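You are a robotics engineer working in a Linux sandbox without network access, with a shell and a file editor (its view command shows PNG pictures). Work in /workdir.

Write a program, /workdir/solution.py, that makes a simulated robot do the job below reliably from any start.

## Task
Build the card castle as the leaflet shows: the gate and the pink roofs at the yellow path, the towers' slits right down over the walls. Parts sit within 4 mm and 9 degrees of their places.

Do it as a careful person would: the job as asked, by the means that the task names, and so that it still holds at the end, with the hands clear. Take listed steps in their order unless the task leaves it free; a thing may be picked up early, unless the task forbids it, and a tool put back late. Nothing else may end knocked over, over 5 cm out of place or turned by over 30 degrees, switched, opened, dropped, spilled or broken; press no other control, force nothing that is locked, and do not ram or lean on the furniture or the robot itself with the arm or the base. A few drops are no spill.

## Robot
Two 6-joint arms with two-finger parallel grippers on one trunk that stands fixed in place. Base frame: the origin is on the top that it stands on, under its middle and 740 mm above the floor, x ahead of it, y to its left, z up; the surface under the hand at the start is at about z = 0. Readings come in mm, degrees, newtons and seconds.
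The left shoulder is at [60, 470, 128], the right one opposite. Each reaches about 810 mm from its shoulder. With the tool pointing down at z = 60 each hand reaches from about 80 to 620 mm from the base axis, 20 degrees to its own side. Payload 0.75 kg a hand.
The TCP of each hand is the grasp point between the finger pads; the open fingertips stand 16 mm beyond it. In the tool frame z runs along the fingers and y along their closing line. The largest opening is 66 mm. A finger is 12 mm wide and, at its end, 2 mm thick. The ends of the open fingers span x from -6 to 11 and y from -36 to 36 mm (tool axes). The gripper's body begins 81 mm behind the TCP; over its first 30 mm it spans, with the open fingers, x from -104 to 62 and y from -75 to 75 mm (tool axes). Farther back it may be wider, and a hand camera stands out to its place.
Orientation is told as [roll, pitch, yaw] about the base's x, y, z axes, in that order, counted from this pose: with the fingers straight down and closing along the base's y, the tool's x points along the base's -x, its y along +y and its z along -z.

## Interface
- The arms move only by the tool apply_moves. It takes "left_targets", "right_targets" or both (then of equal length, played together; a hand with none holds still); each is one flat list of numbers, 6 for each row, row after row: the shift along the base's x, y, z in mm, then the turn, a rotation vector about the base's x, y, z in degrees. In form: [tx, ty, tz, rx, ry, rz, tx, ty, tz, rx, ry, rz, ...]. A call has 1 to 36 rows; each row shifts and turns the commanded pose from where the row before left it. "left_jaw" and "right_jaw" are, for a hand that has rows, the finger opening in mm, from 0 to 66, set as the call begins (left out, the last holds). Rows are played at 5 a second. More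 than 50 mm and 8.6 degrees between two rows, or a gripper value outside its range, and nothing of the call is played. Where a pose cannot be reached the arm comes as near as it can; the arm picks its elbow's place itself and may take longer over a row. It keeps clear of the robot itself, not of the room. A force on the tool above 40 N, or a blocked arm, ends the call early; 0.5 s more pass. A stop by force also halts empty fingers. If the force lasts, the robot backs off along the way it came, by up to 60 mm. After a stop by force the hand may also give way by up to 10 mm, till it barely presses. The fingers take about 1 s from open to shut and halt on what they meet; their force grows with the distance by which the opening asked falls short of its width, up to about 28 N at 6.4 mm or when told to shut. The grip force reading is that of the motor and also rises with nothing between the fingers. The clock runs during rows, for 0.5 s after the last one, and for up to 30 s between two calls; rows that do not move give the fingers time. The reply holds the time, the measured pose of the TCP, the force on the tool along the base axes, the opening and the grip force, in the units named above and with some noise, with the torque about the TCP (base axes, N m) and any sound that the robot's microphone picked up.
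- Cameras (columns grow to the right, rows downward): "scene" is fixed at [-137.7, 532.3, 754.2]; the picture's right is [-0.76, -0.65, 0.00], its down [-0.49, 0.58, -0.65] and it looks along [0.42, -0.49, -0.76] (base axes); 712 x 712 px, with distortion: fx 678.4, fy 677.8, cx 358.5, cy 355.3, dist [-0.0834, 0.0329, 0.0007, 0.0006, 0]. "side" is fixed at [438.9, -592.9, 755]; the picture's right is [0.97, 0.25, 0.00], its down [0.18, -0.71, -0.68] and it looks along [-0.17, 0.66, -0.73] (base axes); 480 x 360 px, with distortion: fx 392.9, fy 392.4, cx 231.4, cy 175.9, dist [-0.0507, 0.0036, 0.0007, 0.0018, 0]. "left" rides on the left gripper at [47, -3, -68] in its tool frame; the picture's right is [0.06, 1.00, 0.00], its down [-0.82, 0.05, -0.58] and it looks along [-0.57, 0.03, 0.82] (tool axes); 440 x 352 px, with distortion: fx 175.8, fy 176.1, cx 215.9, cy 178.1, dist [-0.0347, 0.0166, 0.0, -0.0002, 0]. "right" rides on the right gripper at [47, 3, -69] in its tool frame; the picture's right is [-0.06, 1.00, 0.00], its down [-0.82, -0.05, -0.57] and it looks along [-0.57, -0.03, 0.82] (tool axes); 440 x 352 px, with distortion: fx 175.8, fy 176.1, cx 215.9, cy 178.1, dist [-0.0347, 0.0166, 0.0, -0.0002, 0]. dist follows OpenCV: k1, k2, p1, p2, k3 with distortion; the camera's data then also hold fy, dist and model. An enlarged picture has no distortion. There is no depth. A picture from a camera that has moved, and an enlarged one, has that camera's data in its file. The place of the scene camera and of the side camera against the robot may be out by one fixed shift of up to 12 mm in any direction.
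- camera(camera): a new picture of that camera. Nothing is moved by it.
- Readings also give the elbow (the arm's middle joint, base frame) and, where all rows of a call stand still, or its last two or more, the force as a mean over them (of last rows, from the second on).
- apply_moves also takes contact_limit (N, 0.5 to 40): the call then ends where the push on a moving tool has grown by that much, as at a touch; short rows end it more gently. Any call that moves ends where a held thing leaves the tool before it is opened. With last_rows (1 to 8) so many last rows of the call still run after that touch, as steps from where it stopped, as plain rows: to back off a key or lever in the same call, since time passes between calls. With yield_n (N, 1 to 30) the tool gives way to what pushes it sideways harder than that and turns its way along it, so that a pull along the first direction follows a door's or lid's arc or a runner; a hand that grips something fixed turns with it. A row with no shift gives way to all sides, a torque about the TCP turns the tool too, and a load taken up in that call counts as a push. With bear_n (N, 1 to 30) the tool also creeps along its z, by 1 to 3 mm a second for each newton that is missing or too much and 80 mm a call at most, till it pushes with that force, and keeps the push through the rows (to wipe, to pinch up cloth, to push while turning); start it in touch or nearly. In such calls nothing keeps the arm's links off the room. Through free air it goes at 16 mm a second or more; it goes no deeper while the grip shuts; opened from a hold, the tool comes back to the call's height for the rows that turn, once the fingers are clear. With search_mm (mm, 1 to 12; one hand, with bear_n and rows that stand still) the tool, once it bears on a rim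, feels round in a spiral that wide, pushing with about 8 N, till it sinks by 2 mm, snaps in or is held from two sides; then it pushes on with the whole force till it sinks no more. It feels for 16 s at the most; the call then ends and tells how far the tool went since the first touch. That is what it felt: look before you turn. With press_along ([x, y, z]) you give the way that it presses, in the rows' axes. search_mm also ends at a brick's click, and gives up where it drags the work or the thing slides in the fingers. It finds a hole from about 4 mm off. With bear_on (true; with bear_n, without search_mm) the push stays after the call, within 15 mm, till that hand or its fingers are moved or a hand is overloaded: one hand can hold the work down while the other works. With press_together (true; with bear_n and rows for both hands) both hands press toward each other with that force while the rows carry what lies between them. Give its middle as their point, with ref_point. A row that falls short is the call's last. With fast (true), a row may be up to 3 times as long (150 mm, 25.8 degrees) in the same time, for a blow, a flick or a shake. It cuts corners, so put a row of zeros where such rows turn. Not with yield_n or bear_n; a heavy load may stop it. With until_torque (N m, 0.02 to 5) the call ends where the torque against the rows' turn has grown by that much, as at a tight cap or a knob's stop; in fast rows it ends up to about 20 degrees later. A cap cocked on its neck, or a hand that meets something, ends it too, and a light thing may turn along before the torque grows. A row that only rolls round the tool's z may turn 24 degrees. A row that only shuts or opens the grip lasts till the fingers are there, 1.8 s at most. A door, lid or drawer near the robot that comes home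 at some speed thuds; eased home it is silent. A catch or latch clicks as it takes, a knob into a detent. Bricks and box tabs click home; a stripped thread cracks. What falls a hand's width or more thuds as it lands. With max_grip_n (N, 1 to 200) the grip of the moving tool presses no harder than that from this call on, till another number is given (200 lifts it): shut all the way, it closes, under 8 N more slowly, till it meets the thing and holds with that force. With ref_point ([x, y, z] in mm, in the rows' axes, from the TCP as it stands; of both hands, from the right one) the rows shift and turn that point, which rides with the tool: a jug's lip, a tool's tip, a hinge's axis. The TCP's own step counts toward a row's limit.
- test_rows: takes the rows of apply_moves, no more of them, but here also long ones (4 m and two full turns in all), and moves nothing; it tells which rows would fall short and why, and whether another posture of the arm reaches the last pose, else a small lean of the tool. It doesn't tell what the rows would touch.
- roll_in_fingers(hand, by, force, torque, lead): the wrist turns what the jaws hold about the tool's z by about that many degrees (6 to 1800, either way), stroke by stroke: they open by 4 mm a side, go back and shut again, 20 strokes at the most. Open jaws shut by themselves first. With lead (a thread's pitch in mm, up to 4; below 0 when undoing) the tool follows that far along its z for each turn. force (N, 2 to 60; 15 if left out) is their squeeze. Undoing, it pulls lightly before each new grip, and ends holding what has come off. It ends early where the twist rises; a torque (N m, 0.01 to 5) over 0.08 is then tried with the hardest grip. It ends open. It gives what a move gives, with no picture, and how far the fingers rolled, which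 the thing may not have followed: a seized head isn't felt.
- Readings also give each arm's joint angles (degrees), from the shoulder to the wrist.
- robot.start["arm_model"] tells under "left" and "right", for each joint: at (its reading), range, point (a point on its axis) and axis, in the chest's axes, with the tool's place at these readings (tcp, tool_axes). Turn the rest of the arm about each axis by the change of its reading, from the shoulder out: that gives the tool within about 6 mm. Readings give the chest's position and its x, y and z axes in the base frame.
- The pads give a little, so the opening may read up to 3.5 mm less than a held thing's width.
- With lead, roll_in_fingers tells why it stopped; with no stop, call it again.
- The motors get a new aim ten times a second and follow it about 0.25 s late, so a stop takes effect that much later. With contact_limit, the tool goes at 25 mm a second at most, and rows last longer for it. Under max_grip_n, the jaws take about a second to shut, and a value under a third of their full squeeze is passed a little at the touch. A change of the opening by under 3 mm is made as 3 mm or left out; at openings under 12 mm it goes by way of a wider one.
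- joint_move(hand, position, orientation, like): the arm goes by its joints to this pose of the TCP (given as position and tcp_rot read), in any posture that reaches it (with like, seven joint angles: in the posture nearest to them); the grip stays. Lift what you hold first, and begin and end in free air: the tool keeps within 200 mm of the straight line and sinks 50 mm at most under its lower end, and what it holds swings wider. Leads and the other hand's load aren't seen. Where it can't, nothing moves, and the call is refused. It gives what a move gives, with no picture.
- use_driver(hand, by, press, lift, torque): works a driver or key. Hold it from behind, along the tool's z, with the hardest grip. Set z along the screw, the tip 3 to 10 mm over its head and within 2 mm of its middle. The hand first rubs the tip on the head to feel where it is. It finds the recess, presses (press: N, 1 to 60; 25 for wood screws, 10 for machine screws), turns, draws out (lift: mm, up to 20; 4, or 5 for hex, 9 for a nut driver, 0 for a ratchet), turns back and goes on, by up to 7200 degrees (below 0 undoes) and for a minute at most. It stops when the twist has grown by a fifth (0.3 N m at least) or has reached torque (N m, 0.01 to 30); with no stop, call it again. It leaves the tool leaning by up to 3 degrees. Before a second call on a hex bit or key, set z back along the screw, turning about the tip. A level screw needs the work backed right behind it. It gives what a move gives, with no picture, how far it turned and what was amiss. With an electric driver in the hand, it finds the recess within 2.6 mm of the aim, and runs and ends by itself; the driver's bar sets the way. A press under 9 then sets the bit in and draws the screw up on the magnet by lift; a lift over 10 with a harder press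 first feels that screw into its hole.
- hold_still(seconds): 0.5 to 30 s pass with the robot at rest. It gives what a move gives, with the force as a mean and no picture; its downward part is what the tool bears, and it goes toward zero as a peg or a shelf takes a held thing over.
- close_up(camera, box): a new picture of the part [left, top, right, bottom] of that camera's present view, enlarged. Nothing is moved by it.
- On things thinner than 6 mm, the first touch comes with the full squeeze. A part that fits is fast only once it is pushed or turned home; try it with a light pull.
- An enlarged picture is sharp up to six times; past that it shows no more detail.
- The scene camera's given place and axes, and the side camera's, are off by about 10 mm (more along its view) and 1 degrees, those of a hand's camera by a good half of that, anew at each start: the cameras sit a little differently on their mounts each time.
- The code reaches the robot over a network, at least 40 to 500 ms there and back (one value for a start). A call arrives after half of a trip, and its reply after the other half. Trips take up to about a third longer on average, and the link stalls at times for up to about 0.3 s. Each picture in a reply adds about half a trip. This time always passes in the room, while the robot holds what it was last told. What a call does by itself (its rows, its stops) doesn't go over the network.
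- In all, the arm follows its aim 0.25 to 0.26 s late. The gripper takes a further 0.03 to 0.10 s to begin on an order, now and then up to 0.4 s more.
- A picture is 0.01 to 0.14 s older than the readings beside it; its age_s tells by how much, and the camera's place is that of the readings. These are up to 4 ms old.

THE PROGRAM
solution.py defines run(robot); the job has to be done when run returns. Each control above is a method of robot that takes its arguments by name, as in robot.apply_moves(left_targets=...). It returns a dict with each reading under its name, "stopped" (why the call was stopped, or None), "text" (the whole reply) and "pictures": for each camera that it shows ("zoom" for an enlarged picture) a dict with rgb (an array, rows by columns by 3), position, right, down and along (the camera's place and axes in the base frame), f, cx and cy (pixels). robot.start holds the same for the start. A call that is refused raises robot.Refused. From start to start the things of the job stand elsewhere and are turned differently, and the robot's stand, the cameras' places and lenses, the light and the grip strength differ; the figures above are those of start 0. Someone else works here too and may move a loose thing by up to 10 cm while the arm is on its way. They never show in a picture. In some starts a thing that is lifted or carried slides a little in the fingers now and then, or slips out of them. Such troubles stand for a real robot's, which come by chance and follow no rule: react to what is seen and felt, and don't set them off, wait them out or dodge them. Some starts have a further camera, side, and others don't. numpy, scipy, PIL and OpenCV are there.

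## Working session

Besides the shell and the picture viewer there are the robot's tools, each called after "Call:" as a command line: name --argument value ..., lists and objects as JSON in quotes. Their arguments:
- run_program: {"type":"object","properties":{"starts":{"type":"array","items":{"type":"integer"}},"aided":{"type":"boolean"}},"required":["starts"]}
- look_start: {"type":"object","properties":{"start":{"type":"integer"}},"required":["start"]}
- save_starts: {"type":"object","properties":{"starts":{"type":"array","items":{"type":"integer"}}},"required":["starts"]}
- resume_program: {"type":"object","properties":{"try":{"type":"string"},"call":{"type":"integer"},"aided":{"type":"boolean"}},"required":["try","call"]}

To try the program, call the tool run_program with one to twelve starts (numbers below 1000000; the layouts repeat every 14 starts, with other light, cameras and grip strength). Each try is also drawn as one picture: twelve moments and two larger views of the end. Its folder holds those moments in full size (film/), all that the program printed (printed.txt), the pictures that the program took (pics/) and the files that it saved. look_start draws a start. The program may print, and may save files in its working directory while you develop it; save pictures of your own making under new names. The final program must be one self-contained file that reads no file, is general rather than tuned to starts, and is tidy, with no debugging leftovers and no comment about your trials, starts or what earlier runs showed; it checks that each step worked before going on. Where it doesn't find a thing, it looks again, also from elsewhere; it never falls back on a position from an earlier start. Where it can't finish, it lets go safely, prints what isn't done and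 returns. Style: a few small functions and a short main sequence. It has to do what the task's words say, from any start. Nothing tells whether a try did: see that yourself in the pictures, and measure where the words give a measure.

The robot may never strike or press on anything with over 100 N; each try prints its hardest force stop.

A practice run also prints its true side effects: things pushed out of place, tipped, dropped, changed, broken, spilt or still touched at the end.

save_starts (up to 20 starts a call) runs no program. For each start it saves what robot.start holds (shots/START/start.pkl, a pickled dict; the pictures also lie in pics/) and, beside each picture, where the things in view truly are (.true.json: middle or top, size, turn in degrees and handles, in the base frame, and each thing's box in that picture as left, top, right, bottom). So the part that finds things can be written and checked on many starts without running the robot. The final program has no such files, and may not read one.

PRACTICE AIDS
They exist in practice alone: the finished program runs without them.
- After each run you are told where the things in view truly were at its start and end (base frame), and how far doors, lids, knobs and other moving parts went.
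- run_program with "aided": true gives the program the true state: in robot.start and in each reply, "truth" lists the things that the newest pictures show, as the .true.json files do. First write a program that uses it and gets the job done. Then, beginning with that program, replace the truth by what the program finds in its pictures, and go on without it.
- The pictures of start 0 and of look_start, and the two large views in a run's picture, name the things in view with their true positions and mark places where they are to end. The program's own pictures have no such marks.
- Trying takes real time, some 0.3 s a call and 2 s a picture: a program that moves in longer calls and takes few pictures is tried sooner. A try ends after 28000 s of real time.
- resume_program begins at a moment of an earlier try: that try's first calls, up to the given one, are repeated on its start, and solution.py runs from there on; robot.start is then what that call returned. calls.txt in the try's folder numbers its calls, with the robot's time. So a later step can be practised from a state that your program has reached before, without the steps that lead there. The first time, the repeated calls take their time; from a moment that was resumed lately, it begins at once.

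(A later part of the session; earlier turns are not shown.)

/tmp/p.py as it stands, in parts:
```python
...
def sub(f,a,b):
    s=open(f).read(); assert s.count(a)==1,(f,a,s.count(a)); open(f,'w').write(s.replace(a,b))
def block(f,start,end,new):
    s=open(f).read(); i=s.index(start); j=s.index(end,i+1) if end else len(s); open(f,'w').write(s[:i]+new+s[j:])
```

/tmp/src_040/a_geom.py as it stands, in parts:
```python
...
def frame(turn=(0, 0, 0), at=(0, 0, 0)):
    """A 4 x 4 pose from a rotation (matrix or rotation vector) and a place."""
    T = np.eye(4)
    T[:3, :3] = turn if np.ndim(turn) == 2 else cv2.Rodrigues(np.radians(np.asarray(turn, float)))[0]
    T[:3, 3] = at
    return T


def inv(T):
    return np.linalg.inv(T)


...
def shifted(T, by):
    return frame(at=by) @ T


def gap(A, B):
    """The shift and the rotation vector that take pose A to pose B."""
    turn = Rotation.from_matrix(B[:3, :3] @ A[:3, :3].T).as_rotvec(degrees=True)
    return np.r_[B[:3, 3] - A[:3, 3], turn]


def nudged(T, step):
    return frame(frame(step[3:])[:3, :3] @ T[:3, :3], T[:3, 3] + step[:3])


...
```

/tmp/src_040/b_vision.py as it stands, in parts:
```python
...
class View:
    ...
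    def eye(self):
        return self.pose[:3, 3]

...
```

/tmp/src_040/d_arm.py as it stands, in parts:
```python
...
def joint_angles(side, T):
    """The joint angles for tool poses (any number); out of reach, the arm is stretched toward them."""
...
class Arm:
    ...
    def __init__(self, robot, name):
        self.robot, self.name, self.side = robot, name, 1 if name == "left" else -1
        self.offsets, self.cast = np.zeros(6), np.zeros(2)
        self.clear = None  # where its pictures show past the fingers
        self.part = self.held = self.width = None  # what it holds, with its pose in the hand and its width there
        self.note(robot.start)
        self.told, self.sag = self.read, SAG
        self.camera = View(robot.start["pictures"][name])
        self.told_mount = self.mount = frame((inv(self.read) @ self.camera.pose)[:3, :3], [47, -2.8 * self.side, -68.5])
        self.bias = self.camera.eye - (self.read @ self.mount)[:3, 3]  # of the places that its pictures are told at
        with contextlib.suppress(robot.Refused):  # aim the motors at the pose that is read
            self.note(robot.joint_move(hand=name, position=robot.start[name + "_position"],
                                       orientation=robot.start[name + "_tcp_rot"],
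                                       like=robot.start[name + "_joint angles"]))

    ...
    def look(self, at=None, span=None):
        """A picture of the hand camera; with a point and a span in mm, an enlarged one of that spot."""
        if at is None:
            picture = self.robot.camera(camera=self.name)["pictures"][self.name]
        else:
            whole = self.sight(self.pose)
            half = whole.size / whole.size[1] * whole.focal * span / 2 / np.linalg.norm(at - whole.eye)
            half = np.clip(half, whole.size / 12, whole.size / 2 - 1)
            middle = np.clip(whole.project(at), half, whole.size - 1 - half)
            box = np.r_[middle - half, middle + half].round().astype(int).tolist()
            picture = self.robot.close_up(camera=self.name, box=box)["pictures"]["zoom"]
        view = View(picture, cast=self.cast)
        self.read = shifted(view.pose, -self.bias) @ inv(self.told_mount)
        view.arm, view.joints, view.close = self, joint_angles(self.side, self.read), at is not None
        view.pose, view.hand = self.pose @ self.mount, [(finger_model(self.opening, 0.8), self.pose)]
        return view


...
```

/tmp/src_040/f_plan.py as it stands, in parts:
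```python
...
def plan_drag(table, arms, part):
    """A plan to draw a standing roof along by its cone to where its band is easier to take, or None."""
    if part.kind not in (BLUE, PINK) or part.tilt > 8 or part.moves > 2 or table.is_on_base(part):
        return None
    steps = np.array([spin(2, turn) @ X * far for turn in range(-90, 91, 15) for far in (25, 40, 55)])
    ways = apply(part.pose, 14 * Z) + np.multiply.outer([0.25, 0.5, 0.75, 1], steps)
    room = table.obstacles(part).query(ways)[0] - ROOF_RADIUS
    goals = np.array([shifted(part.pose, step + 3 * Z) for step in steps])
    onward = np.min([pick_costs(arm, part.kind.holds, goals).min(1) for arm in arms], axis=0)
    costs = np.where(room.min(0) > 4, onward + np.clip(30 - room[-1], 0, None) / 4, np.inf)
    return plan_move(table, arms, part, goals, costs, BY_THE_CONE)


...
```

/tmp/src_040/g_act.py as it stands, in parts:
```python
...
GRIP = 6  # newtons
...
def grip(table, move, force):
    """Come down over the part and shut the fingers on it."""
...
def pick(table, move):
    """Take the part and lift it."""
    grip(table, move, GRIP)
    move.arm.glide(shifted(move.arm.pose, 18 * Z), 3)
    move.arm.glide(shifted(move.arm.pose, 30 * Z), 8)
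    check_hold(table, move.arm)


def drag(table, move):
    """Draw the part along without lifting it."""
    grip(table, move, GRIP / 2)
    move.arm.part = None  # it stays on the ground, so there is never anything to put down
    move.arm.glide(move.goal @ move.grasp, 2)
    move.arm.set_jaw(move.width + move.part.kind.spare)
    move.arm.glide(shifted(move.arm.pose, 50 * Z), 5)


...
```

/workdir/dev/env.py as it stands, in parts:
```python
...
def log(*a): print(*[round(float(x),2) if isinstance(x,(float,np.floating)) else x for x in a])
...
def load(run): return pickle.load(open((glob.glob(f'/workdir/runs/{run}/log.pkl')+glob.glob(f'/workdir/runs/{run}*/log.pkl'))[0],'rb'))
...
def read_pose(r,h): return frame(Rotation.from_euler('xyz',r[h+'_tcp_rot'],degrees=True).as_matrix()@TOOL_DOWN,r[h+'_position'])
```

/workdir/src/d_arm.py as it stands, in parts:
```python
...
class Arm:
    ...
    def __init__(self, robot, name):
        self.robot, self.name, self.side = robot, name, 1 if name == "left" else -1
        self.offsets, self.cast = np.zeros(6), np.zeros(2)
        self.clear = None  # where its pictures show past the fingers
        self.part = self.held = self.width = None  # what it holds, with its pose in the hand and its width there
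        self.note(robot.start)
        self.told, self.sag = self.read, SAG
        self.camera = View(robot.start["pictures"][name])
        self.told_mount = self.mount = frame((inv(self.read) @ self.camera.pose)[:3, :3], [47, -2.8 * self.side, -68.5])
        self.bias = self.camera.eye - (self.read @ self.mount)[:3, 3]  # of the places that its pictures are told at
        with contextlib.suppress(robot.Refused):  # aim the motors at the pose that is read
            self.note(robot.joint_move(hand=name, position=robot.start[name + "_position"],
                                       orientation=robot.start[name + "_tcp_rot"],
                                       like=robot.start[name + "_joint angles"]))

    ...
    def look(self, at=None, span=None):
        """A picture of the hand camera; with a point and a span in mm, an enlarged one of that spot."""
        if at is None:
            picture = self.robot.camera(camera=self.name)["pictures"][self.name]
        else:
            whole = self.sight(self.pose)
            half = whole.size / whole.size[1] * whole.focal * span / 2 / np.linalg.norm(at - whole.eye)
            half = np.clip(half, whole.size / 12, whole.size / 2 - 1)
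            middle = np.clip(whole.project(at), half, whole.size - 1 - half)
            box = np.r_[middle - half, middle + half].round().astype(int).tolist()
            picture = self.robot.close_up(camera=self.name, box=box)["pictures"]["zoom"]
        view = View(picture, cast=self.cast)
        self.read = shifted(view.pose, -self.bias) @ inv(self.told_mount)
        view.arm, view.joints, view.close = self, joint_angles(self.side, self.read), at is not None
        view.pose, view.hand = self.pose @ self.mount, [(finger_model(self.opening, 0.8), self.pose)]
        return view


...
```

```bash
cd /workdir; cat > /tmp/q6.py <<'E'
exec(open('/workdir/dev/env.py').read())
for run in ('040_start11','040_start25','040_start39'):
    d=load(run); R=d['rec']
    for k,(n,kw,r) in enumerate(R):
        if kw.get('max_grip_n')==3:
            for n,kw,r in R[k-1:k+4]:
                if n=='apply_moves': print(run,k,len(kw['right_targets'])//6,kw.get('right_jaw'),r['right_position'],r['right_gripper_width'],r['right_grip_force'],r['right_force'],(r['stopped'] or '')[:30])
            print()
E
python3 /tmp/q6.py; grep -B3 -A1 "gripped [23][0-9]\.[0-9] [0-3]" runs/040_start{11,25,39}/log.txt | cut -c1-140 | grep -E "gripped|move" | tail; grep -A40 "== move tower" runs/040_start11/log.txt | grep -E "move|offset|insert|gripped" | tail -42 | cut -c1-110
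```

```text
040_start11 845 2 None [3.7, -324.5, 59.1] 42.0 0.0 [0.7, 0.9, 1.6] 
040_start11 845 8 0.0 [3.6, -325.1, 58.5] 28.3 2.8 [0.2, 1.0, 4.2] 
040_start11 845 21 None [42.9, -313.2, 62.1] 28.3 2.9 [-1.2, -2.7, -0.6] 
040_start11 845 5 43.0 [43.3, -312.7, 62.2] 43.3 0.1 [-1.3, -2.4, -1.0] 
040_start11 845 11 None [43.0, -312.8, 110.7] 43.3 0.1 [0.4, -0.3, -2.6] 

040_start25 624 1 None [4.9, -324.2, 56.4] 42.0 0.1 [0.5, 0.0, 1.5] 
040_start25 624 8 0.0 [5.3, -323.8, 55.6] 30.4 3.3 [1.9, 1.3, 3.4] 
040_start25 624 21 None [37.3, -317.4, 58.6] 8.4 0.0 [1.2, 0.0, 0.2] stopped in row 17 (right hand)
runs/040_start11/log.txt-  728 == move blue roof [  -3. -327.   40.] None [  36. -317.   11.] right 10.94 -40.0 836
runs/040_start11/log.txt:  732 gripped 28.3 2.8 [ 0.01  0.34  0.74  0.07 -0.01 -0.45]
runs/040_start25/log.txt-  596 == move blue roof [  -2. -328.   40.] None [  37. -318.   10.] right 10.63 -45.0 612
runs/040_start25/log.txt:  601 gripped 30.4 3.3 [-0.04 -0.46  1.14 -0.25 -0.36  0.05]
runs/040_start39/log.txt-  506 == move blue roof [  -3. -328.   39.] None [  36. -318.    9.] right 10.62 -50.0 563
runs/040_start39/log.txt:  511 gripped 30.3 2.4 [-0.7  -0.09  0.6   0.   -0.    0.04]
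  341 offset [-8.12 -0.19  0.  ]
  343   insert 72 [-0.1  -2.96 -1.72 -0.35  0.28 -0.28] 2
  344   insert 67 [-0.62 -2.62 -0.3   0.06  0.19  0.24] 1
  345   insert 67 [ 0.05 -2.75 -0.33 -0.03  0.12 -0.37] 1
  346   insert 62 [ 0.39 -1.78 -2.06 -0.01  0.04 -0.36] 1
  347   insert 62 [ 0.37 -1.96 -0.27 -0.2  -0.06  0.33] 1
  348   insert 58 [ 0.88 -2.54 -2.38 -0.19  0.21  0.33] 2
  349   insert 58 [ 0.31 -2.57 -1.83 -0.23  0.43 -0.11] 1
  351   insert 54 [ 0.49 -1.23  1.85  0.51  0.04  0.08] 2
  375 == move tower [ 163. -290.   57.] 7 [  98. -103.   12.] right 0.79 -35.0 414
  379 gripped 43.5 3.4 [-0.35 -0.78  0.32 -0.2  -0.14 -0.01]
  388 offset [ 6.89 -1.36  0.  ]
  390   insert 72 [ 1.62 -1.57  0.06 -0.15  0.23 -0.36] 2
  391   insert 67 [ 2.39 -0.56  1.49  0.02  0.17  0.23] 2
  392   insert 67 [ 4.28 -0.6   0.76  0.13 -0.4   0.22] -1
  393   insert 62 [ 2.5  -1.54 -1.89 -0.11 -0.04  0.2 ] 1
  394   insert 58 [ 3.09 -2.77 -1.81 -0.08  0.04  0.19] 1
  395   insert 54 [ 3.01 -2.91 -0.07 -0.53  0.32 -0.05] 2
  396   insert 51 [ 1.87 -2.8  -2.28 -0.69  0.2  -0.16] 2
  397   insert 51 [ 0.45 -2.59 -1.8  -1.11  0.7   0.84] 4
  618 == move tower [ 275. -377.   52.] 7 [ 100. -100.   13.] right 1.11 -35.0 665
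  623 gripped 42.5 6.1 [ 1.53 -0.27  2.2  -0.18 -0.23 -0.11]
  632 offset [ 0.38 -1.5   0.  ]
  633   insert 72 [ 2.19 -2.22  1.01  0.2   0.24  0.04] 3
  635   insert 67 [ 2.74 -2.04  1.57  0.12  0.31  0.15] 2
  635   insert 67 [ 3.13 -0.04  1.23  0.41 -0.17 -0.03] -1
  637   insert 62 [ 0.57 -3.64 -3.28 -0.24  0.34  0.35] 2
  638   insert 62 [ 3.9  -2.04  2.46 -0.42  0.08 -0.04] 0
  639   insert 58 [ 4.59  0.05 -0.76  0.1   0.14 -0.07] -1
  640   insert 54 [ 1.75 -0.88 -1.14 -0.05  0.2   0.11] 2
  641   insert 51 [ 1.81 -2.79 -0.99 -0.15  0.21  0.25] 2
  663 == move tower [191. 285.  54.] 6 [112.  28.  13.] left 1.64 -25.0 732
  668 gripped 42.7 5.7 [-0.2  -0.39  2.19  0.02 -0.18 -0.15]
  681 offset [0.16 0.52 0.  ]
  683   insert 72 [-1.06 -2.15  3.9  -0.42  0.02 -0.25] 2
  684   insert 67 [ 0.48 -1.01  0.29 -0.08  0.14 -0.02] 1
  685   insert 62 [ 1.32 -0.18  0.29  0.04 -0.09  0.15] 2
  685   insert 58 [-0.64 -0.67  1.87 -0.08 -0.15  0.05] 2
  686   insert 54 [-1.01 -0.45  0.48  0.09 -0.09 -0.12] 2
  687   insert 51 [-0.18 -0.1   1.68  0.02 -0.05 -0.02] 2
  688   insert 48 [ 1.   -1.54  2.61 -0.53 -0.14  0.24] -1
  689   insert 44 [-0.63 -0.59  1.19 -0.07 -0.11  0.11] 0Traceback (most recent call last):
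  File "/tmp/q6.py", line 7, in <module>
    if n=='apply_moves': print(run,k,len(kw['right_targets'])//6,kw.get('right_jaw'),r['right_position'],r['right_gripper_width'],r['right_grip_force'],r['right_force'],(r['stopped'] or '')[:30])
                                         ~~^^^^^^^^^^^^^^^^^
KeyError: 'right_targets'
```

```bash
cd /workdir; awk '$1>=388 && $1<=560' runs/040_start11/log.txt | grep -E "offset|insert|refit tower|refit wall|refit gate" | cut -c1-90 | awk '/refit tower/{r=$0; sub(/.*tower/,"",r); next} {print $0, (/insert/? " |" r : "")}' | head -90
```

```text
  388 offset [ 6.89 -1.36  0.  ] 
  390   insert 72 [ 1.62 -1.57  0.06 -0.15  0.23 -0.36] 2  | [-0.02  0.02 -0.    0.02  0.01 -0.02] 0.89 [258] #262
  391   insert 67 [ 2.39 -0.56  1.49  0.02  0.17  0.23] 2  | [ 0.02 -0.02 -0.   -0.02 -0.01 -0.01] 0.9 [261] #264
  392   insert 67 [ 4.28 -0.6   0.76  0.13 -0.4   0.22] -1  | [-0.01  0.    0.    0.    0.    0.01] 0.87 [253] #266
  393   insert 62 [ 2.5  -1.54 -1.89 -0.11 -0.04  0.2 ] 1  | [-0.01  0.01 -0.    0.    0.   -0.03] 0.9 [261] #268
  394   insert 58 [ 3.09 -2.77 -1.81 -0.08  0.04  0.19] 1  | [-0.03  0.03  0.    0.02  0.02 -0.03] 0.91 [264] #270
  395   insert 54 [ 3.01 -2.91 -0.07 -0.53  0.32 -0.05] 2  | [-0.02  0.03  0.02  0.04  0.02 -0.03] 0.9 [257] #272
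  396   insert 51 [ 1.87 -2.8  -2.28 -0.69  0.2  -0.16] 2  | [-0.02  0.03  0.01  0.03  0.02 -0.01] 0.93 [263] #274
  397   insert 51 [ 0.45 -2.59 -1.8  -1.11  0.7   0.84] 4  | [ 1.13  1.39  0.52  1.03 -0.68 -0.56] 0.93 [258] #276
  399   insert 48 [-1.65 -2.46 -4.65 -0.37  2.    1.25] 7  | [ 3.22  0.21  1.61  0.3  -2.07 -1.  ] 0.93 [259] #278
  401   insert 48 [ 4.83 -2.63 -0.5  -0.62  0.2  -0.47] 4  | [ 1.59  0.68  3.76  0.72 -1.62  2.33] 0.43 [119] #280
  422 refit wall [-0.14  0.17 -0.01 -0.06  0.9   0.42] 0.93 [183] #285 
  422 refit wall [ 1.54  0.29 -0.63 -0.28  0.54  0.13] 0.94 [133] #286 
  438 offset [ 8.03 -0.77  0.  ] 
  439   insert 72 [ 4.26 -1.2  -1.13  0.07  0.14 -0.14] 1  | [-0.11  0.01 -0.15 -0.08 -0.06 -0.06] 0.8 [204] #291
  440   insert 67 [ 2.88 -1.5  -1.01  0.03  0.12  0.08] 1  | [-0.09  0.04 -0.13 -0.05 -0.04 -0.06] 0.79 [197] #293
  442   insert 67 [ 2.27  0.04  1.02  0.15 -0.02  0.16] 0  | [ 0.08 -0.07  0.28  0.04  0.08  0.07] 0.76 [196] #295
  444   insert 62 [ 2.55 -0.86 -1.85  0.08 -0.02  0.24] 1  | [-0.07  0.04 -0.15 -0.02  0.03 -0.09] 0.79 [200] #297
  446   insert 58 [ 2.95 -1.3  -0.45 -0.22  0.12  0.09] 3  | [-0.14  0.04 -0.19 -0.05  0.06 -0.09] 0.79 [198] #299
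  447   insert 54 [ 3.71 -0.21 -0.54 -0.27  0.08  0.01] 2  | [-0.17  0.05 -0.15 -0.02  0.13 -0.09] 0.81 [201] #301
  449   insert 51 [ 0.83  0.47 -2.46  0.65  1.95 -0.96] 3  | [ 3.6  -1.58  1.   -0.98 -2.12  0.67] 0.7 [164] #303
  451   insert 51 [ 0.83 -0.88 -1.45  0.09  0.4   0.05] 1  | [ 1.82 -0.81  1.98  0.01 -0.2  -0.04] 0.63 [129] #305
  454   insert 48 [ 1.28  1.71 -2.37  0.44  0.33 -0.05] 3  | [ 2.11 -0.97  1.95 -0.08 -0.36  0.05] 0.68 [144] #307
  455   insert 48 [-0.26  0.3   0.21  1.85  3.25  0.26] 1  | [ 2.82 -1.46 -1.52 -1.72 -3.27  0.03] 0.86 [147] #309
  457   insert 44 [ 3.17 -2.78 -2.75 -0.26  0.98 -0.31] 4  | [ 1.05 -0.55  0.12 -0.44 -0.83  0.02] 0.86 [147] #311
  459   insert 44 [ 2.7  -2.46 -3.1  -0.    0.75 -0.13] 2  | [ 0.86 -0.92  0.25 -0.7  -0.63 -0.05] 0.89 [145] #313
  461   insert 44 [ 2.01 -2.44 -3.08  0.4   1.    0.17] 2  | [ 0.91 -0.96  0.28 -0.71 -0.64 -0.03] 0.87 [145] #315
  463   insert 44 [-0.19  0.35 -4.19  0.47  1.01  0.2 ] 1  | [ 1.01 -1.11  0.27 -0.81 -0.68 -0.08] 0.88 [146] #317
  464   insert 44 [ 1.58 -2.03 -3.65  0.51  0.87  0.18] 2  | [ 0.91 -1.08  0.26 -0.81 -0.67 -0.05] 0.88 [146] #319
  467   insert 44 [ 1.7   0.76 -3.3   0.36  1.39  0.12] 3  | [ 1.34 -1.39  0.29 -0.99 -0.89 -0.02] 0.88 [144] #321
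  477 refit wall [-0.15 -0.17  0.15  0.12  0.42 -0.08] 0.97 [207] #326 
  477 refit wall [ 0.1  -0.2  -0.25 -0.14  0.07  0.19] 0.88 [114] #327 
  479 offset [ 8.2  -1.03  0.  ] 
  480   insert 72 [ 3.08 -1.31 -0.6   0.04  0.07 -0.13] 2  | [-0.01 -0.01  0.   -0.    0.02 -0.01] 0.85 [144] #332
  481   insert 67 [ 3.2  -1.59 -0.69  0.15 -0.04  0.05] 2  | [ 0.05 -0.01  0.01  0.01  0.01 -0.03] 0.83 [139] #334
  482   insert 67 [ 3.86 -0.43  1.99  0.22 -0.07  0.1 ] 0  | [-0.03 -0.01  0.   -0.01  0.    0.01] 0.84 [140] #336
  483   insert 62 [ 2.94  0.1  -1.71 -0.02 -0.06 -0.05] 2  | [-0.01  0.02 -0.    0.01  0.01 -0.04] 0.85 [143] #338
  484   insert 58 [ 2.41 -0.66 -2.1   0.06  0.23  0.34] 2  | [ 0.01 -0.    0.01 -0.    0.   -0.03] 0.86 [143] #340
  485   insert 58 [ 1.63 -2.1  -0.52 -0.48  0.48 -0.05] 1  | [-0.02  0.03 -0.    0.03  0.03 -0.06] 0.86 [142] #342
  487   insert 54 [ 4.61 -0.56 -1.47 -0.15  0.13 -0.22] 2  | [-0.04  0.02  0.    0.    0.   -0.04] 0.85 [142] #344
  488   insert 51 [ 1.47 -0.78 -3.45  0.09  1.18 -0.32] 4  | [ 2.24 -0.71  0.53 -0.4  -1.37  0.31] 0.84 [155] #346
  490   insert 51 [ 2.4  -1.93 -4.23  0.05  0.57  0.27] 5  | [ 1.1  -1.13  1.06 -0.62 -0.35 -0.05] 0.72 [124] #348
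  493   insert 51 [ 1.87 -1.31 -3.82  0.8   0.67  0.1 ] 1  | [ 1.3  -1.32  0.94 -0.79 -0.56 -0.08] 0.75 [129] #350
  495   insert 51 [ 3.28  0.03 -4.12  0.36 -1.24  0.67] 2  | [-0.65 -1.38  1.96 -0.69  1.23 -0.7 ] 0.69 [129] #352
  498   insert 51 [ 1.53 -2.   -4.41  0.58 -0.84  0.93] 2  | [-0.49 -1.52  1.83 -0.84  1.   -0.64] 0.69 [129] #354
  501   insert 51 [ 5.02  0.81 -4.18  0.8  -1.08  0.74] 2  | [-0.68 -1.37  1.9  -0.74  1.16 -0.74] 0.68 [126] #356
  509 refit wall [ 0.11 -0.03 -0.17 -0.27 -0.27  0.22] 0.93 [184] #361 
  509 refit wall [ 0.1   0.39 -0.16  0.83  0.09  0.23] 0.87 [120] #362 
  511 offset [ 8.25 -1.69  0.  ] 
  512   insert 72 [ 3.32 -1.19 -0.68 -0.41 -0.01  0.18] 1  | [-0.11  0.04  0.06  0.06  0.14  0.01] 0.91 [150] #367
  513   insert 67 [ 3.36 -1.05 -2.98 -0.14 -0.04  0.07] 1  | [-0.02 -0.   -0.02 -0.    0.05 -0.02] 0.9 [149] #369
  514   insert 67 [ 2.68 -1.71 -1.27 -0.08  0.27  0.02] 0  | [-0.01 -0.    0.   -0.02 -0.02 -0.01] 0.89 [147] #371
  515   insert 62 [ 2.75 -1.29 -1.31 -0.23  0.45 -0.15] 2  | [ 0.08 -0.02 -0.03 -0.02 -0.08 -0.02] 0.9 [147] #373
  516   insert 58 [ 4.52  0.21 -1.61  0.2   0.19 -0.1 ] 2  | [ 0.14 -0.05 -0.04 -0.05 -0.15 -0.03] 0.9 [148] #375
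  517   insert 54 [ 3.   -1.72 -0.56 -0.16  0.33  0.11] 2  | [ 0.06 -0.03 -0.02 -0.02 -0.07  0.01] 0.9 [146] #377
  518   insert 51 [ 1.45 -1.56 -2.69 -0.4   0.96  0.18] 3  | [ 1.59 -0.16  0.38 -0.03 -1.04 -0.12] 0.9 [144] #379
  520   insert 51 [ 1.32 -1.65 -2.72 -0.44  1.04  0.17] 2  | [ 1.74 -0.06  0.43  0.04 -1.12 -0.15] 0.9 [143] #381
  522   insert 51 [ 1.62 -3.34 -2.19 -0.29  0.98  0.75] 0  | [ 1.34  0.07  0.37  0.11 -0.9  -0.33] 0.92 [147] #383
  523   insert 48 [ 2.05 -1.31 -1.88 -0.21  1.3   0.35] 1  | [ 1.3   0.09  0.38  0.13 -0.87 -0.33] 0.91 [145] #385
  525   insert 44 [ 1.19 -0.36 -3.07 -0.24  0.89  0.16] 3  | [ 1.69 -0.08  1.18  0.21 -0.81 -0.43] 0.78 [124] #387
  527   insert 44 [ 1.62 -0.5  -2.38 -0.27  0.7   0.41] 1  | [ 1.6   0.24  1.53  0.39 -0.72 -0.66] 0.71 [114] #389
  529   insert 40 [ 3.87 -1.15 -5.53 -0.68 -1.01  0.8 ] 5  | [ 0.96  0.35  3.3   0.8   0.54 -0.71] 0.57 [92] #391
  532   insert 40 [ 4.71 -2.33 -3.76 -0.69 -0.94  2.74] 6  | [ 0.94 -0.52  1.12  0.18  0.64 -2.5 ] 0.52 [85] #393
  535   insert 40 [ 6.82 -2.21  0.36 -0.   -0.11  1.29] 6  | [ 0.35 -0.31 -3.59 -0.04 -0.32 -1.25] 0.55 [85] #395
  538   insert 35 [ 4.29 -2.11 -4.6  -0.52  0.07  0.82] 5  | [ 0.53 -0.14  0.33 -0.02 -0.18 -0.44] 0.55 [85] #397
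  540   insert 35 [ 2.08 -1.06 -4.59 -0.29  0.04  2.03] 4  | [ 0.76 -0.27  3.84  0.14  0.17 -2.33] 0.56 [88] #399
  545   insert 35 [ 3.99 -3.2  -4.59 -0.15  0.75  0.3 ] 4  | [ 0.32 -0.33  0.37 -0.36 -0.5  -0.42] 0.55 [87] #401
  549   insert 35 [ 1.74 -1.01 -4.3  -0.4   0.26  0.42] 6  | [ 0.69  0.02  0.21  0.1  -0.21 -0.26] 0.61 [91] #403
  551   insert 35 [ 0.41 -2.76 -9.18  0.1   1.69  0.25] 5  | [ 0.51 -0.13  4.64 -0.38 -1.3  -0.12] 0.6 [102] #405
  554   insert 35 [ 5.29 -1.13 -5.73 -0.19  0.34  0.01] 5  | [ 0.48 -0.48 -0.11 -0.48 -0.55  0.24] 0.6 [96] #407
```

```bash
cd /workdir; cat dev/ins.py; python3 dev/ins.py 040_start11 388 401 | cut -c1-200
```

```text
# insertion trace with truth: run t0 t1
exec(open('/workdir/dev/env.py').read())
import re
run=sys.argv[1]; d=load(run); S=d['shots']; t0,t1=float(sys.argv[2]),float(sys.argv[3])
L=open(glob.glob(f'/workdir/runs/{run}*/log.txt')[0]).read().split('\n'); last=None
for l in L:
    if not l.strip() or not l.split()[0].isdigit() or not t0<=int(l.split()[0])<=t1: continue
    if '#' in l and 'refit' in l: last=int(re.findall(r'#(\d+)',l)[0]); sh=re.findall(r'\] ([\d.]+) \[',l)[0]
    if 'offset' in l or '==' in l or '!!' in l: print(re.sub(' +',' ',l)[:90])
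    if 'insert' in l:
        s=S[last]; P=s['items'][0][1]; kind=globals()[s['items'][0][0]]; mid=apply(P,kind.top/2*Z)
        T=[t for t in s['truth'] if 'board' not in t['name'] and 'base' not in t['name']]
        b=[t for t in s['truth'] if t['name']=='castle base']
        me=min([t for t in T if t['name'].split()[-1]==kind.name.split()[-1]],key=lambda t:np.linalg.norm(t['centre']-mid))
        oth=sorted([t for t in T if t is not me and np.linalg.norm(np.subtract(t['centre'],me['centre'])[:2])<(85 if kind is TOWER else 20)],key=lambda t:abs(wrap(2*t['yaw'])))
        f=lambda t:"%d,%d,%d y%d t%d"%(*t['centre'],t['yaw'],t['tilt'])
        print(re.sub(' +',' ',l)[1:].replace('insert ','')[:62],'#%d'%last,sh,'|',f(me),'|',' | '.join(map(f,oth)))
 388 offset [ 6.89 -1.36 0. ]
390 72 [ 1.62 -1.57 0.06 -0.15 0.23 -0.36] 2 #262 0.89 | 108,-101,132 y-4 t0 | 166,-107,44 y-4 t0 | 112,-38,44 y-95 t9
391 67 [ 2.39 -0.56 1.49 0.02 0.17 0.23] 2 #264 0.9 | 108,-102,126 y-5 t0 | 166,-107,44 y-4 t0 | 112,-38,44 y-95 t9
392 67 [ 4.28 -0.6 0.76 0.13 -0.4 0.22] -1 #266 0.87 | 106,-102,126 y-5 t1 | 166,-107,44 y-4 t0 | 112,-38,44 y-95 t9
393 62 [ 2.5 -1.54 -1.89 -0.11 -0.04 0.2 ] 1 #268 0.9 | 107,-102,124 y-5 t0 | 166,-107,44 y-4 t0 | 112,-38,44 y-95 t9
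394 58 [ 3.09 -2.77 -1.81 -0.08 0.04 0.19] 1 #270 0.91 | 107,-101,120 y-5 t0 | 166,-107,44 y-4 t0 | 112,-38,44 y-95 t9
395 54 [ 3.01 -2.91 -0.07 -0.53 0.32 -0.05] 2 #272 0.9 | 106,-101,114 y-4 t0 | 167,-107,44 y-4 t0 | 112,-38,44 y-95 t9
396 51 [ 1.87 -2.8 -2.28 -0.69 0.2 -0.16] 2 #274 0.93 | 108,-101,113 y-4 t1 | 168,-107,44 y-4 t0 | 113,-38,44 y-95 t10
397 51 [ 0.45 -2.59 -1.8 -1.11 0.7 0.84] 4 #276 0.93 | 108,-102,113 y-5 t1 | 168,-107,45 y-4 t1 | 114,-38,43 y-95 t12
399 48 [-1.65 -2.46 -4.65 -0.37 2. 1.25] 7 #278 0.93 | 109,-101,112 y-6 t2 | 169,-108,45 y-4 t2 | 114,-38,43 y-95 t14
401 48 [ 4.83 -2.63 -0.5 -0.62 0.2 -0.47] 4 #280 0.43 | 108,-102,111 y-5 t7 | 168,-107,44 y-5 t0 | 116,-38,43 y-95 t17
```

```bash
cd /workdir; cat > dev/jt.py <<'E'
# told vs read joints: run hand call0 call1
exec(open('/workdir/dev/env.py').read())
def trace(d,h):
    side=1 if h=='left' else -1; told=read_pose(d['start'],h)
    for k,(n,kw,r) in enumerate(d['rec']):
        if n=='apply_moves' and h+'_targets' in kw:
            for row in np.reshape(kw[h+'_targets'],(-1,6)): told=nudged(told,row)
            read=read_pose(r,h)
            if r['stopped'] or 'out of reach' in r['text']: told=read
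            yield k,len(kw[h+'_targets'])//6,joint_angles(side,told),joint_angles(side,read),told,read,r
if __name__=='__main__':
    d=load(sys.argv[1]); h=sys.argv[2]; last=None
    for k,n,qt,qr,told,read,r in trace(d,h):
        if int(sys.argv[3])<=k<=int(sys.argv[4]): print(k,n,qr.round(1),'moved',(qr-last).round(2),'slack',(qt-qr).round(2),gap(read,told)[:3].round(1))
        last=qr
E
python3 dev/jt.py 040_start11 right 416 462 | cut -c1-200
```

```text
416 6 [  32.8  -13.5  135.1   27.9   78.  -133.1] moved [ 0.52  3.36  6.    0.34 -8.63 -3.76] slack [ 0.5  -0.01  0.07  0.47 -0.14  0.19] [-1.9  2.3  0.2]
418 2 [  33.1  -12.7  135.2   28.    77.3 -133.3] moved [ 0.28  0.81  0.12  0.06 -0.64 -0.2 ] slack [ 0.16 -0.37 -0.34  0.29  0.08  0.05] [0.8 2.2 2.9]
419 2 [  32.9  -12.6  136.    28.4   76.8 -134. ] moved [-0.23  0.07  0.84  0.45 -0.57 -0.7 ] slack [ 0.1  -0.82 -0.22  0.2   0.26  0.33] [0.1 1.3 4. ]
420 2 [  32.7  -12.3  136.    28.2   76.6 -134. ] moved [-0.13  0.28 -0.02 -0.23 -0.11 -0.01] slack [ 0.17 -0.3  -0.76  0.07  0.    0.31] [3.2 3.  3.7]
421 2 [  32.9  -12.2  136.1   28.2   76.  -134.2] moved [ 0.11  0.14  0.12  0.03 -0.66 -0.12] slack [ 0.38 -0.17 -0.1   0.29  0.05  0.03] [-1.   1.8  1.4]
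422 2 [  32.9  -11.6  136.2   28.3   75.5 -134.4] moved [ 0.01  0.53  0.08  0.01 -0.47 -0.27] slack [ 0.11 -0.31  0.12  0.39  0.04 -0.16] [-1.2  1.1  1.2]
423 8 [  32.8  -11.5  136.3   28.5   75.5 -134.9] moved [-0.1   0.1   0.15  0.28 -0.03 -0.43] slack [ 0.21 -0.42 -0.03  0.11  0.07  0.28] [-0.6  0.9  1.7]
424 7 [  32.9  -14.1  134.8   28.2   79.1 -133.4] moved [ 0.12 -2.54 -1.52 -0.36  3.66  1.47] slack [ 0.1  -0.72 -0.97  0.11  0.27  0.7 ] [3.5 3.1 6.3]
425 4 [  32.9  -16.8  131.    27.8   84.8 -130.1] moved [ 0.02 -2.72 -3.8  -0.36  5.67  3.26] slack [ 0.08 -1.18 -0.88  0.12  0.49  0.72] [1.6 1.9 8. ]
427 5 [  53.3    0.2  103.9   28.8   96.3 -119.2] moved [ 20.4   16.96 -27.16   0.94  11.52  10.93] slack [ 0.25 -0.06 -1.32  0.28  0.57  0.43] [0.3 3.7 6.7]
430 7 [ 65.6   1.6 102.4  34.5  77.7 -98.5] moved [ 12.34   1.41  -1.46   5.75 -18.6   20.72] slack [ 0.21 -0.27  0.05  0.51 -0.28 -0.09] [-2.3  1.3  2.3]
433 5 [  65.6    1.9  105.    34.9   74.9 -100.2] moved [-0.03  0.31  2.57  0.36 -2.77 -1.71] slack [-0.05 -0.2   0.02  0.6  -0.19  0.13] [-0.8  1.3  2.2]
435 4 [  65.7    1.9  106.2   35.    73.7 -100.5] moved [ 0.07  0.02  1.23  0.13 -1.26 -0.26] slack [-0.   -0.14 -0.37  0.65  0.14  0.17] [-1.   2.1  4. ]
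437 3 [  65.7    2.1  106.1   35.3   74.  -100.4] moved [-0.01  0.15 -0.12  0.36  0.34  0.05] slack [ 0.08 -0.26 -1.1   0.33  0.28  0.12] [0.1 4.1 7.9]
439 4 [  65.6    2.1  106.4   35.3   73.4 -100.9] moved [-0.04  0.    0.35 -0.08 -0.63 -0.46] slack [ 0.21 -0.16 -0.34  0.09 -0.2   0.06] [-0.6  2.2  2.9]
441 5 [  65.9    2.4  106.8   35.2   72.6 -101.1] moved [ 0.29  0.29  0.38 -0.05 -0.79 -0.21] slack [ 0.05 -0.24 -0.08  0.23 -0.25 -0.21] [-0.3  1.4  2.3]
443 5 [  66.     2.4  107.9   35.4   71.4 -102.3] moved [ 0.09  0.08  1.03  0.18 -1.18 -1.18] slack [-0.08 -0.15 -0.28  0.3   0.21  0.21] [-0.  1.  3.]
445 4 [  65.8    2.4  108.1   35.6   71.3 -102.7] moved [-0.25  0.    0.21  0.16 -0.15 -0.45] slack [ 0.02  0.04 -0.19  0.19  0.41  0.46] [-1.   0.   1.2]
447 3 [  65.7    2.6  108.2   35.5   71.4 -102.3] moved [-0.08  0.16  0.1  -0.05  0.13  0.38] slack [ 0.18  0.01 -0.24 -0.09  0.32  0.51] [-1.1  0.1  1. ]
449 3 [  65.8    2.7  108.2   35.6   71.  -102.3] moved [ 0.13  0.13  0.08  0.09 -0.4   0.05] slack [ 0.25 -0.01  0.19  0.1  -0.14 -0.09] [-1.9 -0.1 -0.8]
451 7 [  65.6    3.9  108.4   37.1   71.9 -104.8] moved [-0.19  1.11  0.18  1.54  0.89 -2.49] slack [-0.15  0.14 -0.68 -0.03  0.6   0.54] [1.2 1.1 2.6]
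453 12 [  65.5    1.9  104.2   35.8   77.1 -100.3] moved [-0.15 -1.98 -4.18 -1.29  5.18  4.49] slack [-0.   -1.37 -0.99  0.14  0.3   0.73] [ 0.3  1.9 14. ]
455 6 [ 69.6  -1.5 100.   19.3  97.7 -83. ] moved [  4.17  -3.39  -4.24 -16.5   20.59  17.24] slack [ 0.42 -1.25 -1.01  0.02  0.34  0.62] [-1.9  1.2 11.1]
458 8 [  63.2    5.   102.4   40.3   81.2 -103.1] moved [ -6.44   6.53   2.43  20.94 -16.44 -20.1 ] slack [-0.08 -0.41  0.11  0.7   0.16 -0.16] [-1.6 -0.   3.6]
461 4 [  63.1    5.5  104.3   41.    79.7 -105.2] moved [-0.06  0.5   1.91  0.69 -1.52 -2.04] slack [-0.24 -0.34  0.19  0.69 -0.02 -0.2 ] [-0.2  0.2  2.7]
```

```bash
cd /workdir; cat > /tmp/q7.py <<'E'
exec(open('/workdir/dev/env.py').read())
for run in sys.argv[1:]:
  d=load(run)
  for h in ('left','right'):
    side=1 if h=='left' else -1
    def cam(p): return frame(Rotation.from_matrix(np.array([p['right'],p['down'],p['along']]).T).as_matrix(),p['position'])
    r0=read_pose(d['start'],h); c0=cam(d['start']['pictures'][h]); mount=frame((inv(r0)@c0)[:3,:3],[47,-2.8*side,-68.5]); bias=c0[:3,3]-(r0@mount)[:3,3]
    rows=[]; last=None
    for n,kw,r in d['rec']:
        if n in('camera','close_up') and kw['camera']==h:
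            p=r['pictures'][h if n=='camera' else 'zoom']
            T=read_pose(r,h) if h+'_position' in r else last
            rows.append((n=='camera',T,cam(p),last))
        elif h+'_position' in r: last=read_pose(r,h)
    for typ in (True,False):
        R=[x for x in rows if x[0]==typ]
        if typ:
            G=np.array([gap(x[3],shifted(x[2],-bias)@inv(mount)) for x in R])
            A=np.concatenate([np.c_[x[3][:3,:3],np.eye(3)] for x in R]); b=np.concatenate([x[2][:3,3]-x[3][:3,3] for x in R]); s=np.linalg.lstsq(A,b,rcond=None)[0]
            print(run,h,len(R),'bias',bias,'fit',s,'res',(b-A@s).std().round(2),'\n   gap mean',G.mean(0),'std',G.std(0))
        else:
            G=np.array([gap(x[3],shifted(x[2],-bias)@inv(mount)) for x in R]); print('   zoom mean',G.mean(0),'std',G.std(0))
print([k for k in d['rec'][[n for n,_,_ in d['rec']].index('camera')][2]])
E
OMP_NUM_THREADS=1 python3 /tmp/q7.py 040_start11 040_start25 040_start21 | cut -c1-200
```

```text
040_start11 left 37 bias [-0.86 -0.58  0.36] fit [ 47.06  -2.85 -68.66  -0.77  -0.59   0.04] res 0.18 
   gap mean [ 0.09  0.1  -0.19  0.05  0.01 -0.04] std [0.2  0.21 0.22 0.07 0.07 0.05]
   zoom mean [ 0.04  0.16 -0.24  0.09  0.03 -0.09] std [0.17 0.18 0.26 0.06 0.06 0.05]
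040_start11 right 45 bias [ 1.84  0.54 -1.84] fit [ 45.73   2.76 -66.52   0.5    0.67   0.17] res 0.26 
   gap mean [-2.01  0.77  0.44  0.07 -0.08 -0.  ] std [1.21 0.88 0.47 0.08 0.08 0.05]
   zoom mean [-2.81  1.27  1.19  0.11 -0.13 -0.04] std [0.87 0.79 0.42 0.08 0.05 0.04]
040_start25 left 37 bias [-0.57  0.9   0.06] fit [ 47.07  -2.82 -68.61  -0.34   0.77   0.08] res 0.23 
   gap mean [ 0.23 -0.17  0.24 -0.07  0.06  0.06] std [0.18 0.2  0.29 0.07 0.08 0.07]
   zoom mean [ 0.19 -0.13  0.24 -0.06  0.1   0.04] std [0.18 0.18 0.27 0.06 0.05 0.05]
040_start25 right 39 bias [ 0.28 -0.84  0.02] fit [ 47.14   2.79 -68.54   0.44  -0.57   0.03] res 0.33 
   gap mean [ 0.15  0.21  0.06 -0.03  0.07 -0.02] std [0.2  0.24 0.47 0.05 0.05 0.04]
   zoom mean [ 0.16  0.17  0.18 -0.04  0.07 -0.01] std [0.2  0.2  0.32 0.04 0.04 0.05]
040_start21 left 30 bias [ 0.64 -0.64  0.57] fit [ 47.12  -2.89 -68.53   0.7   -0.8    0.1 ] res 0.25 
   gap mean [-0.01 -0.04 -0.39  0.05  0.11  0.  ] std [0.21 0.21 0.37 0.06 0.07 0.06]
   zoom mean [ 0.   -0.03 -0.35  0.04  0.13 -0.01] std [0.21 0.21 0.34 0.06 0.06 0.07]
040_start21 right 27 bias [-0.87  0.5   0.46] fit [ 47.11   2.85 -68.65  -0.78   0.55   0.01] res 0.27 
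   gap mean [ 0.07  0.12 -0.16  0.11  0.1  -0.07] std [0.21 0.24 0.33 0.09 0.08 0.07]
   zoom mean [ 0.02  0.07 -0.06  0.13  0.14 -0.06] std [0.25 0.21 0.36 0.06 0.08 0.07]
['stopped', 'text', 'taken', 'truth', 'pictures']
```

```bash
cd /workdir; cat > /tmp/e.py <<'E'
exec(open('/tmp/p.py').read())
f='src/d_arm.py'
block(f,'        self.told_mount = self.mount = frame(','        with contextlib.suppress(robot.Refused)','''        self.told_mount = self.mount = inv(self.read) @ self.camera.pose
''')
sub(f,'''        self.read = shifted(view.pose, -self.bias) @ inv(self.told_mount)
''','')
f='src/g_act.py'
sub(f,'''    grip(table, move, GRIP / 2)
''','''    grip(table, move, GRIP)
''')
f='src/f_plan.py'
sub(f,'shifted(part.pose, step + 3 * Z)','shifted(part.pose, step + 1.5 * Z)')
E
python3 /tmp/e.py; grep -n "told_mount\|bias" src/*.py; cat > /tmp/q8.py <<'E'
exec(open('/workdir/dev/env.py').read())
for f in sorted(glob.glob('runs/040*/log.pkl')+glob.glob('runs/034*/log.pkl')):
  d=pickle.load(open(f,'rb')); out=f[5:17]
  for h in ('left','right'):
    def cam(p): return frame(Rotation.from_matrix(np.array([p['right'],p['down'],p['along']]).T).as_matrix(),p['position'])
    R=[]; last=None
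    for n,kw,r in d['rec']:
        if n=='camera' and kw['camera']==h: R.append((last,cam(r['pictures'][h])))
        elif h+'_position' in r: last=read_pose(r,h)
    A=np.concatenate([np.c_[x[0][:3,:3],np.eye(3)] for x in R]); b=np.concatenate([x[1][:3,3]-x[0][:3,3] for x in R]); s=np.linalg.lstsq(A,b,rcond=None)[0]
    out+=' %s max %.1f'%(s[:3].round(1),np.abs(b-A@s).max())
  print(out)
E
OMP_NUM_THREADS=1 python3 /tmp/q8.py
```

```text
src/d_arm.py:74:        self.told_mount = self.mount = inv(self.read) @ self.camera.pose
src/e_calib.py:8:    view.pose, view.hand = arm.told_mount, []
src/e_calib.py:20:        arm.mount = inv(fit.pose) @ arm.told_mount
034_start10/ [ 47.1  -2.9 -68.7] max 2.2 [ 47.    2.8 -68.6] max 0.8
034_start11/ [ 47.   -2.8 -68.6] max 0.5 [ 45.7   2.7 -66.4] max 0.8
034_start12/ [ 47.1  -2.8 -68.7] max 2.5 [ 47.1   2.9 -68.6] max 1.7
034_start17/ [ 47.1  -2.9 -68.6] max 2.0 [ 47.1   2.8 -68.5] max 1.5
034_start3/l [ 47.   -2.9 -68.8] max 2.7 [ 47.1   2.8 -68.5] max 2.8
034_start4/l [ 47.1  -2.9 -68.6] max 2.6 [ 47.1   2.8 -68.4] max 0.7
034_start5/l [ 47.2  -2.8 -68.4] max 0.9 [ 47.1   2.8 -68.7] max 2.4
034_start6/l [ 47.   -2.8 -68.4] max 0.5 [ 48.4   2.9 -67.8] max 2.8
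040_start11/ [ 47.1  -2.9 -68.7] max 0.6 [ 45.7   2.8 -66.5] max 1.6
040_start16/ [ 47.1  -2.8 -68.7] max 2.2 [ 47.    2.8 -68.6] max 0.7
040_start21/ [ 47.1  -2.9 -68.5] max 1.0 [ 47.1   2.8 -68.6] max 1.3
040_start24/ [ 47.1  -2.8 -68.5] max 2.5 [ 47.1   2.8 -68.3] max 0.8
040_start25/ [ 47.1  -2.8 -68.6] max 0.8 [ 47.1   2.8 -68.5] max 1.9
040_start39/ [ 47.1  -2.8 -68.9] max 0.7 [ 47.1   2.8 -68.5] max 0.6
```

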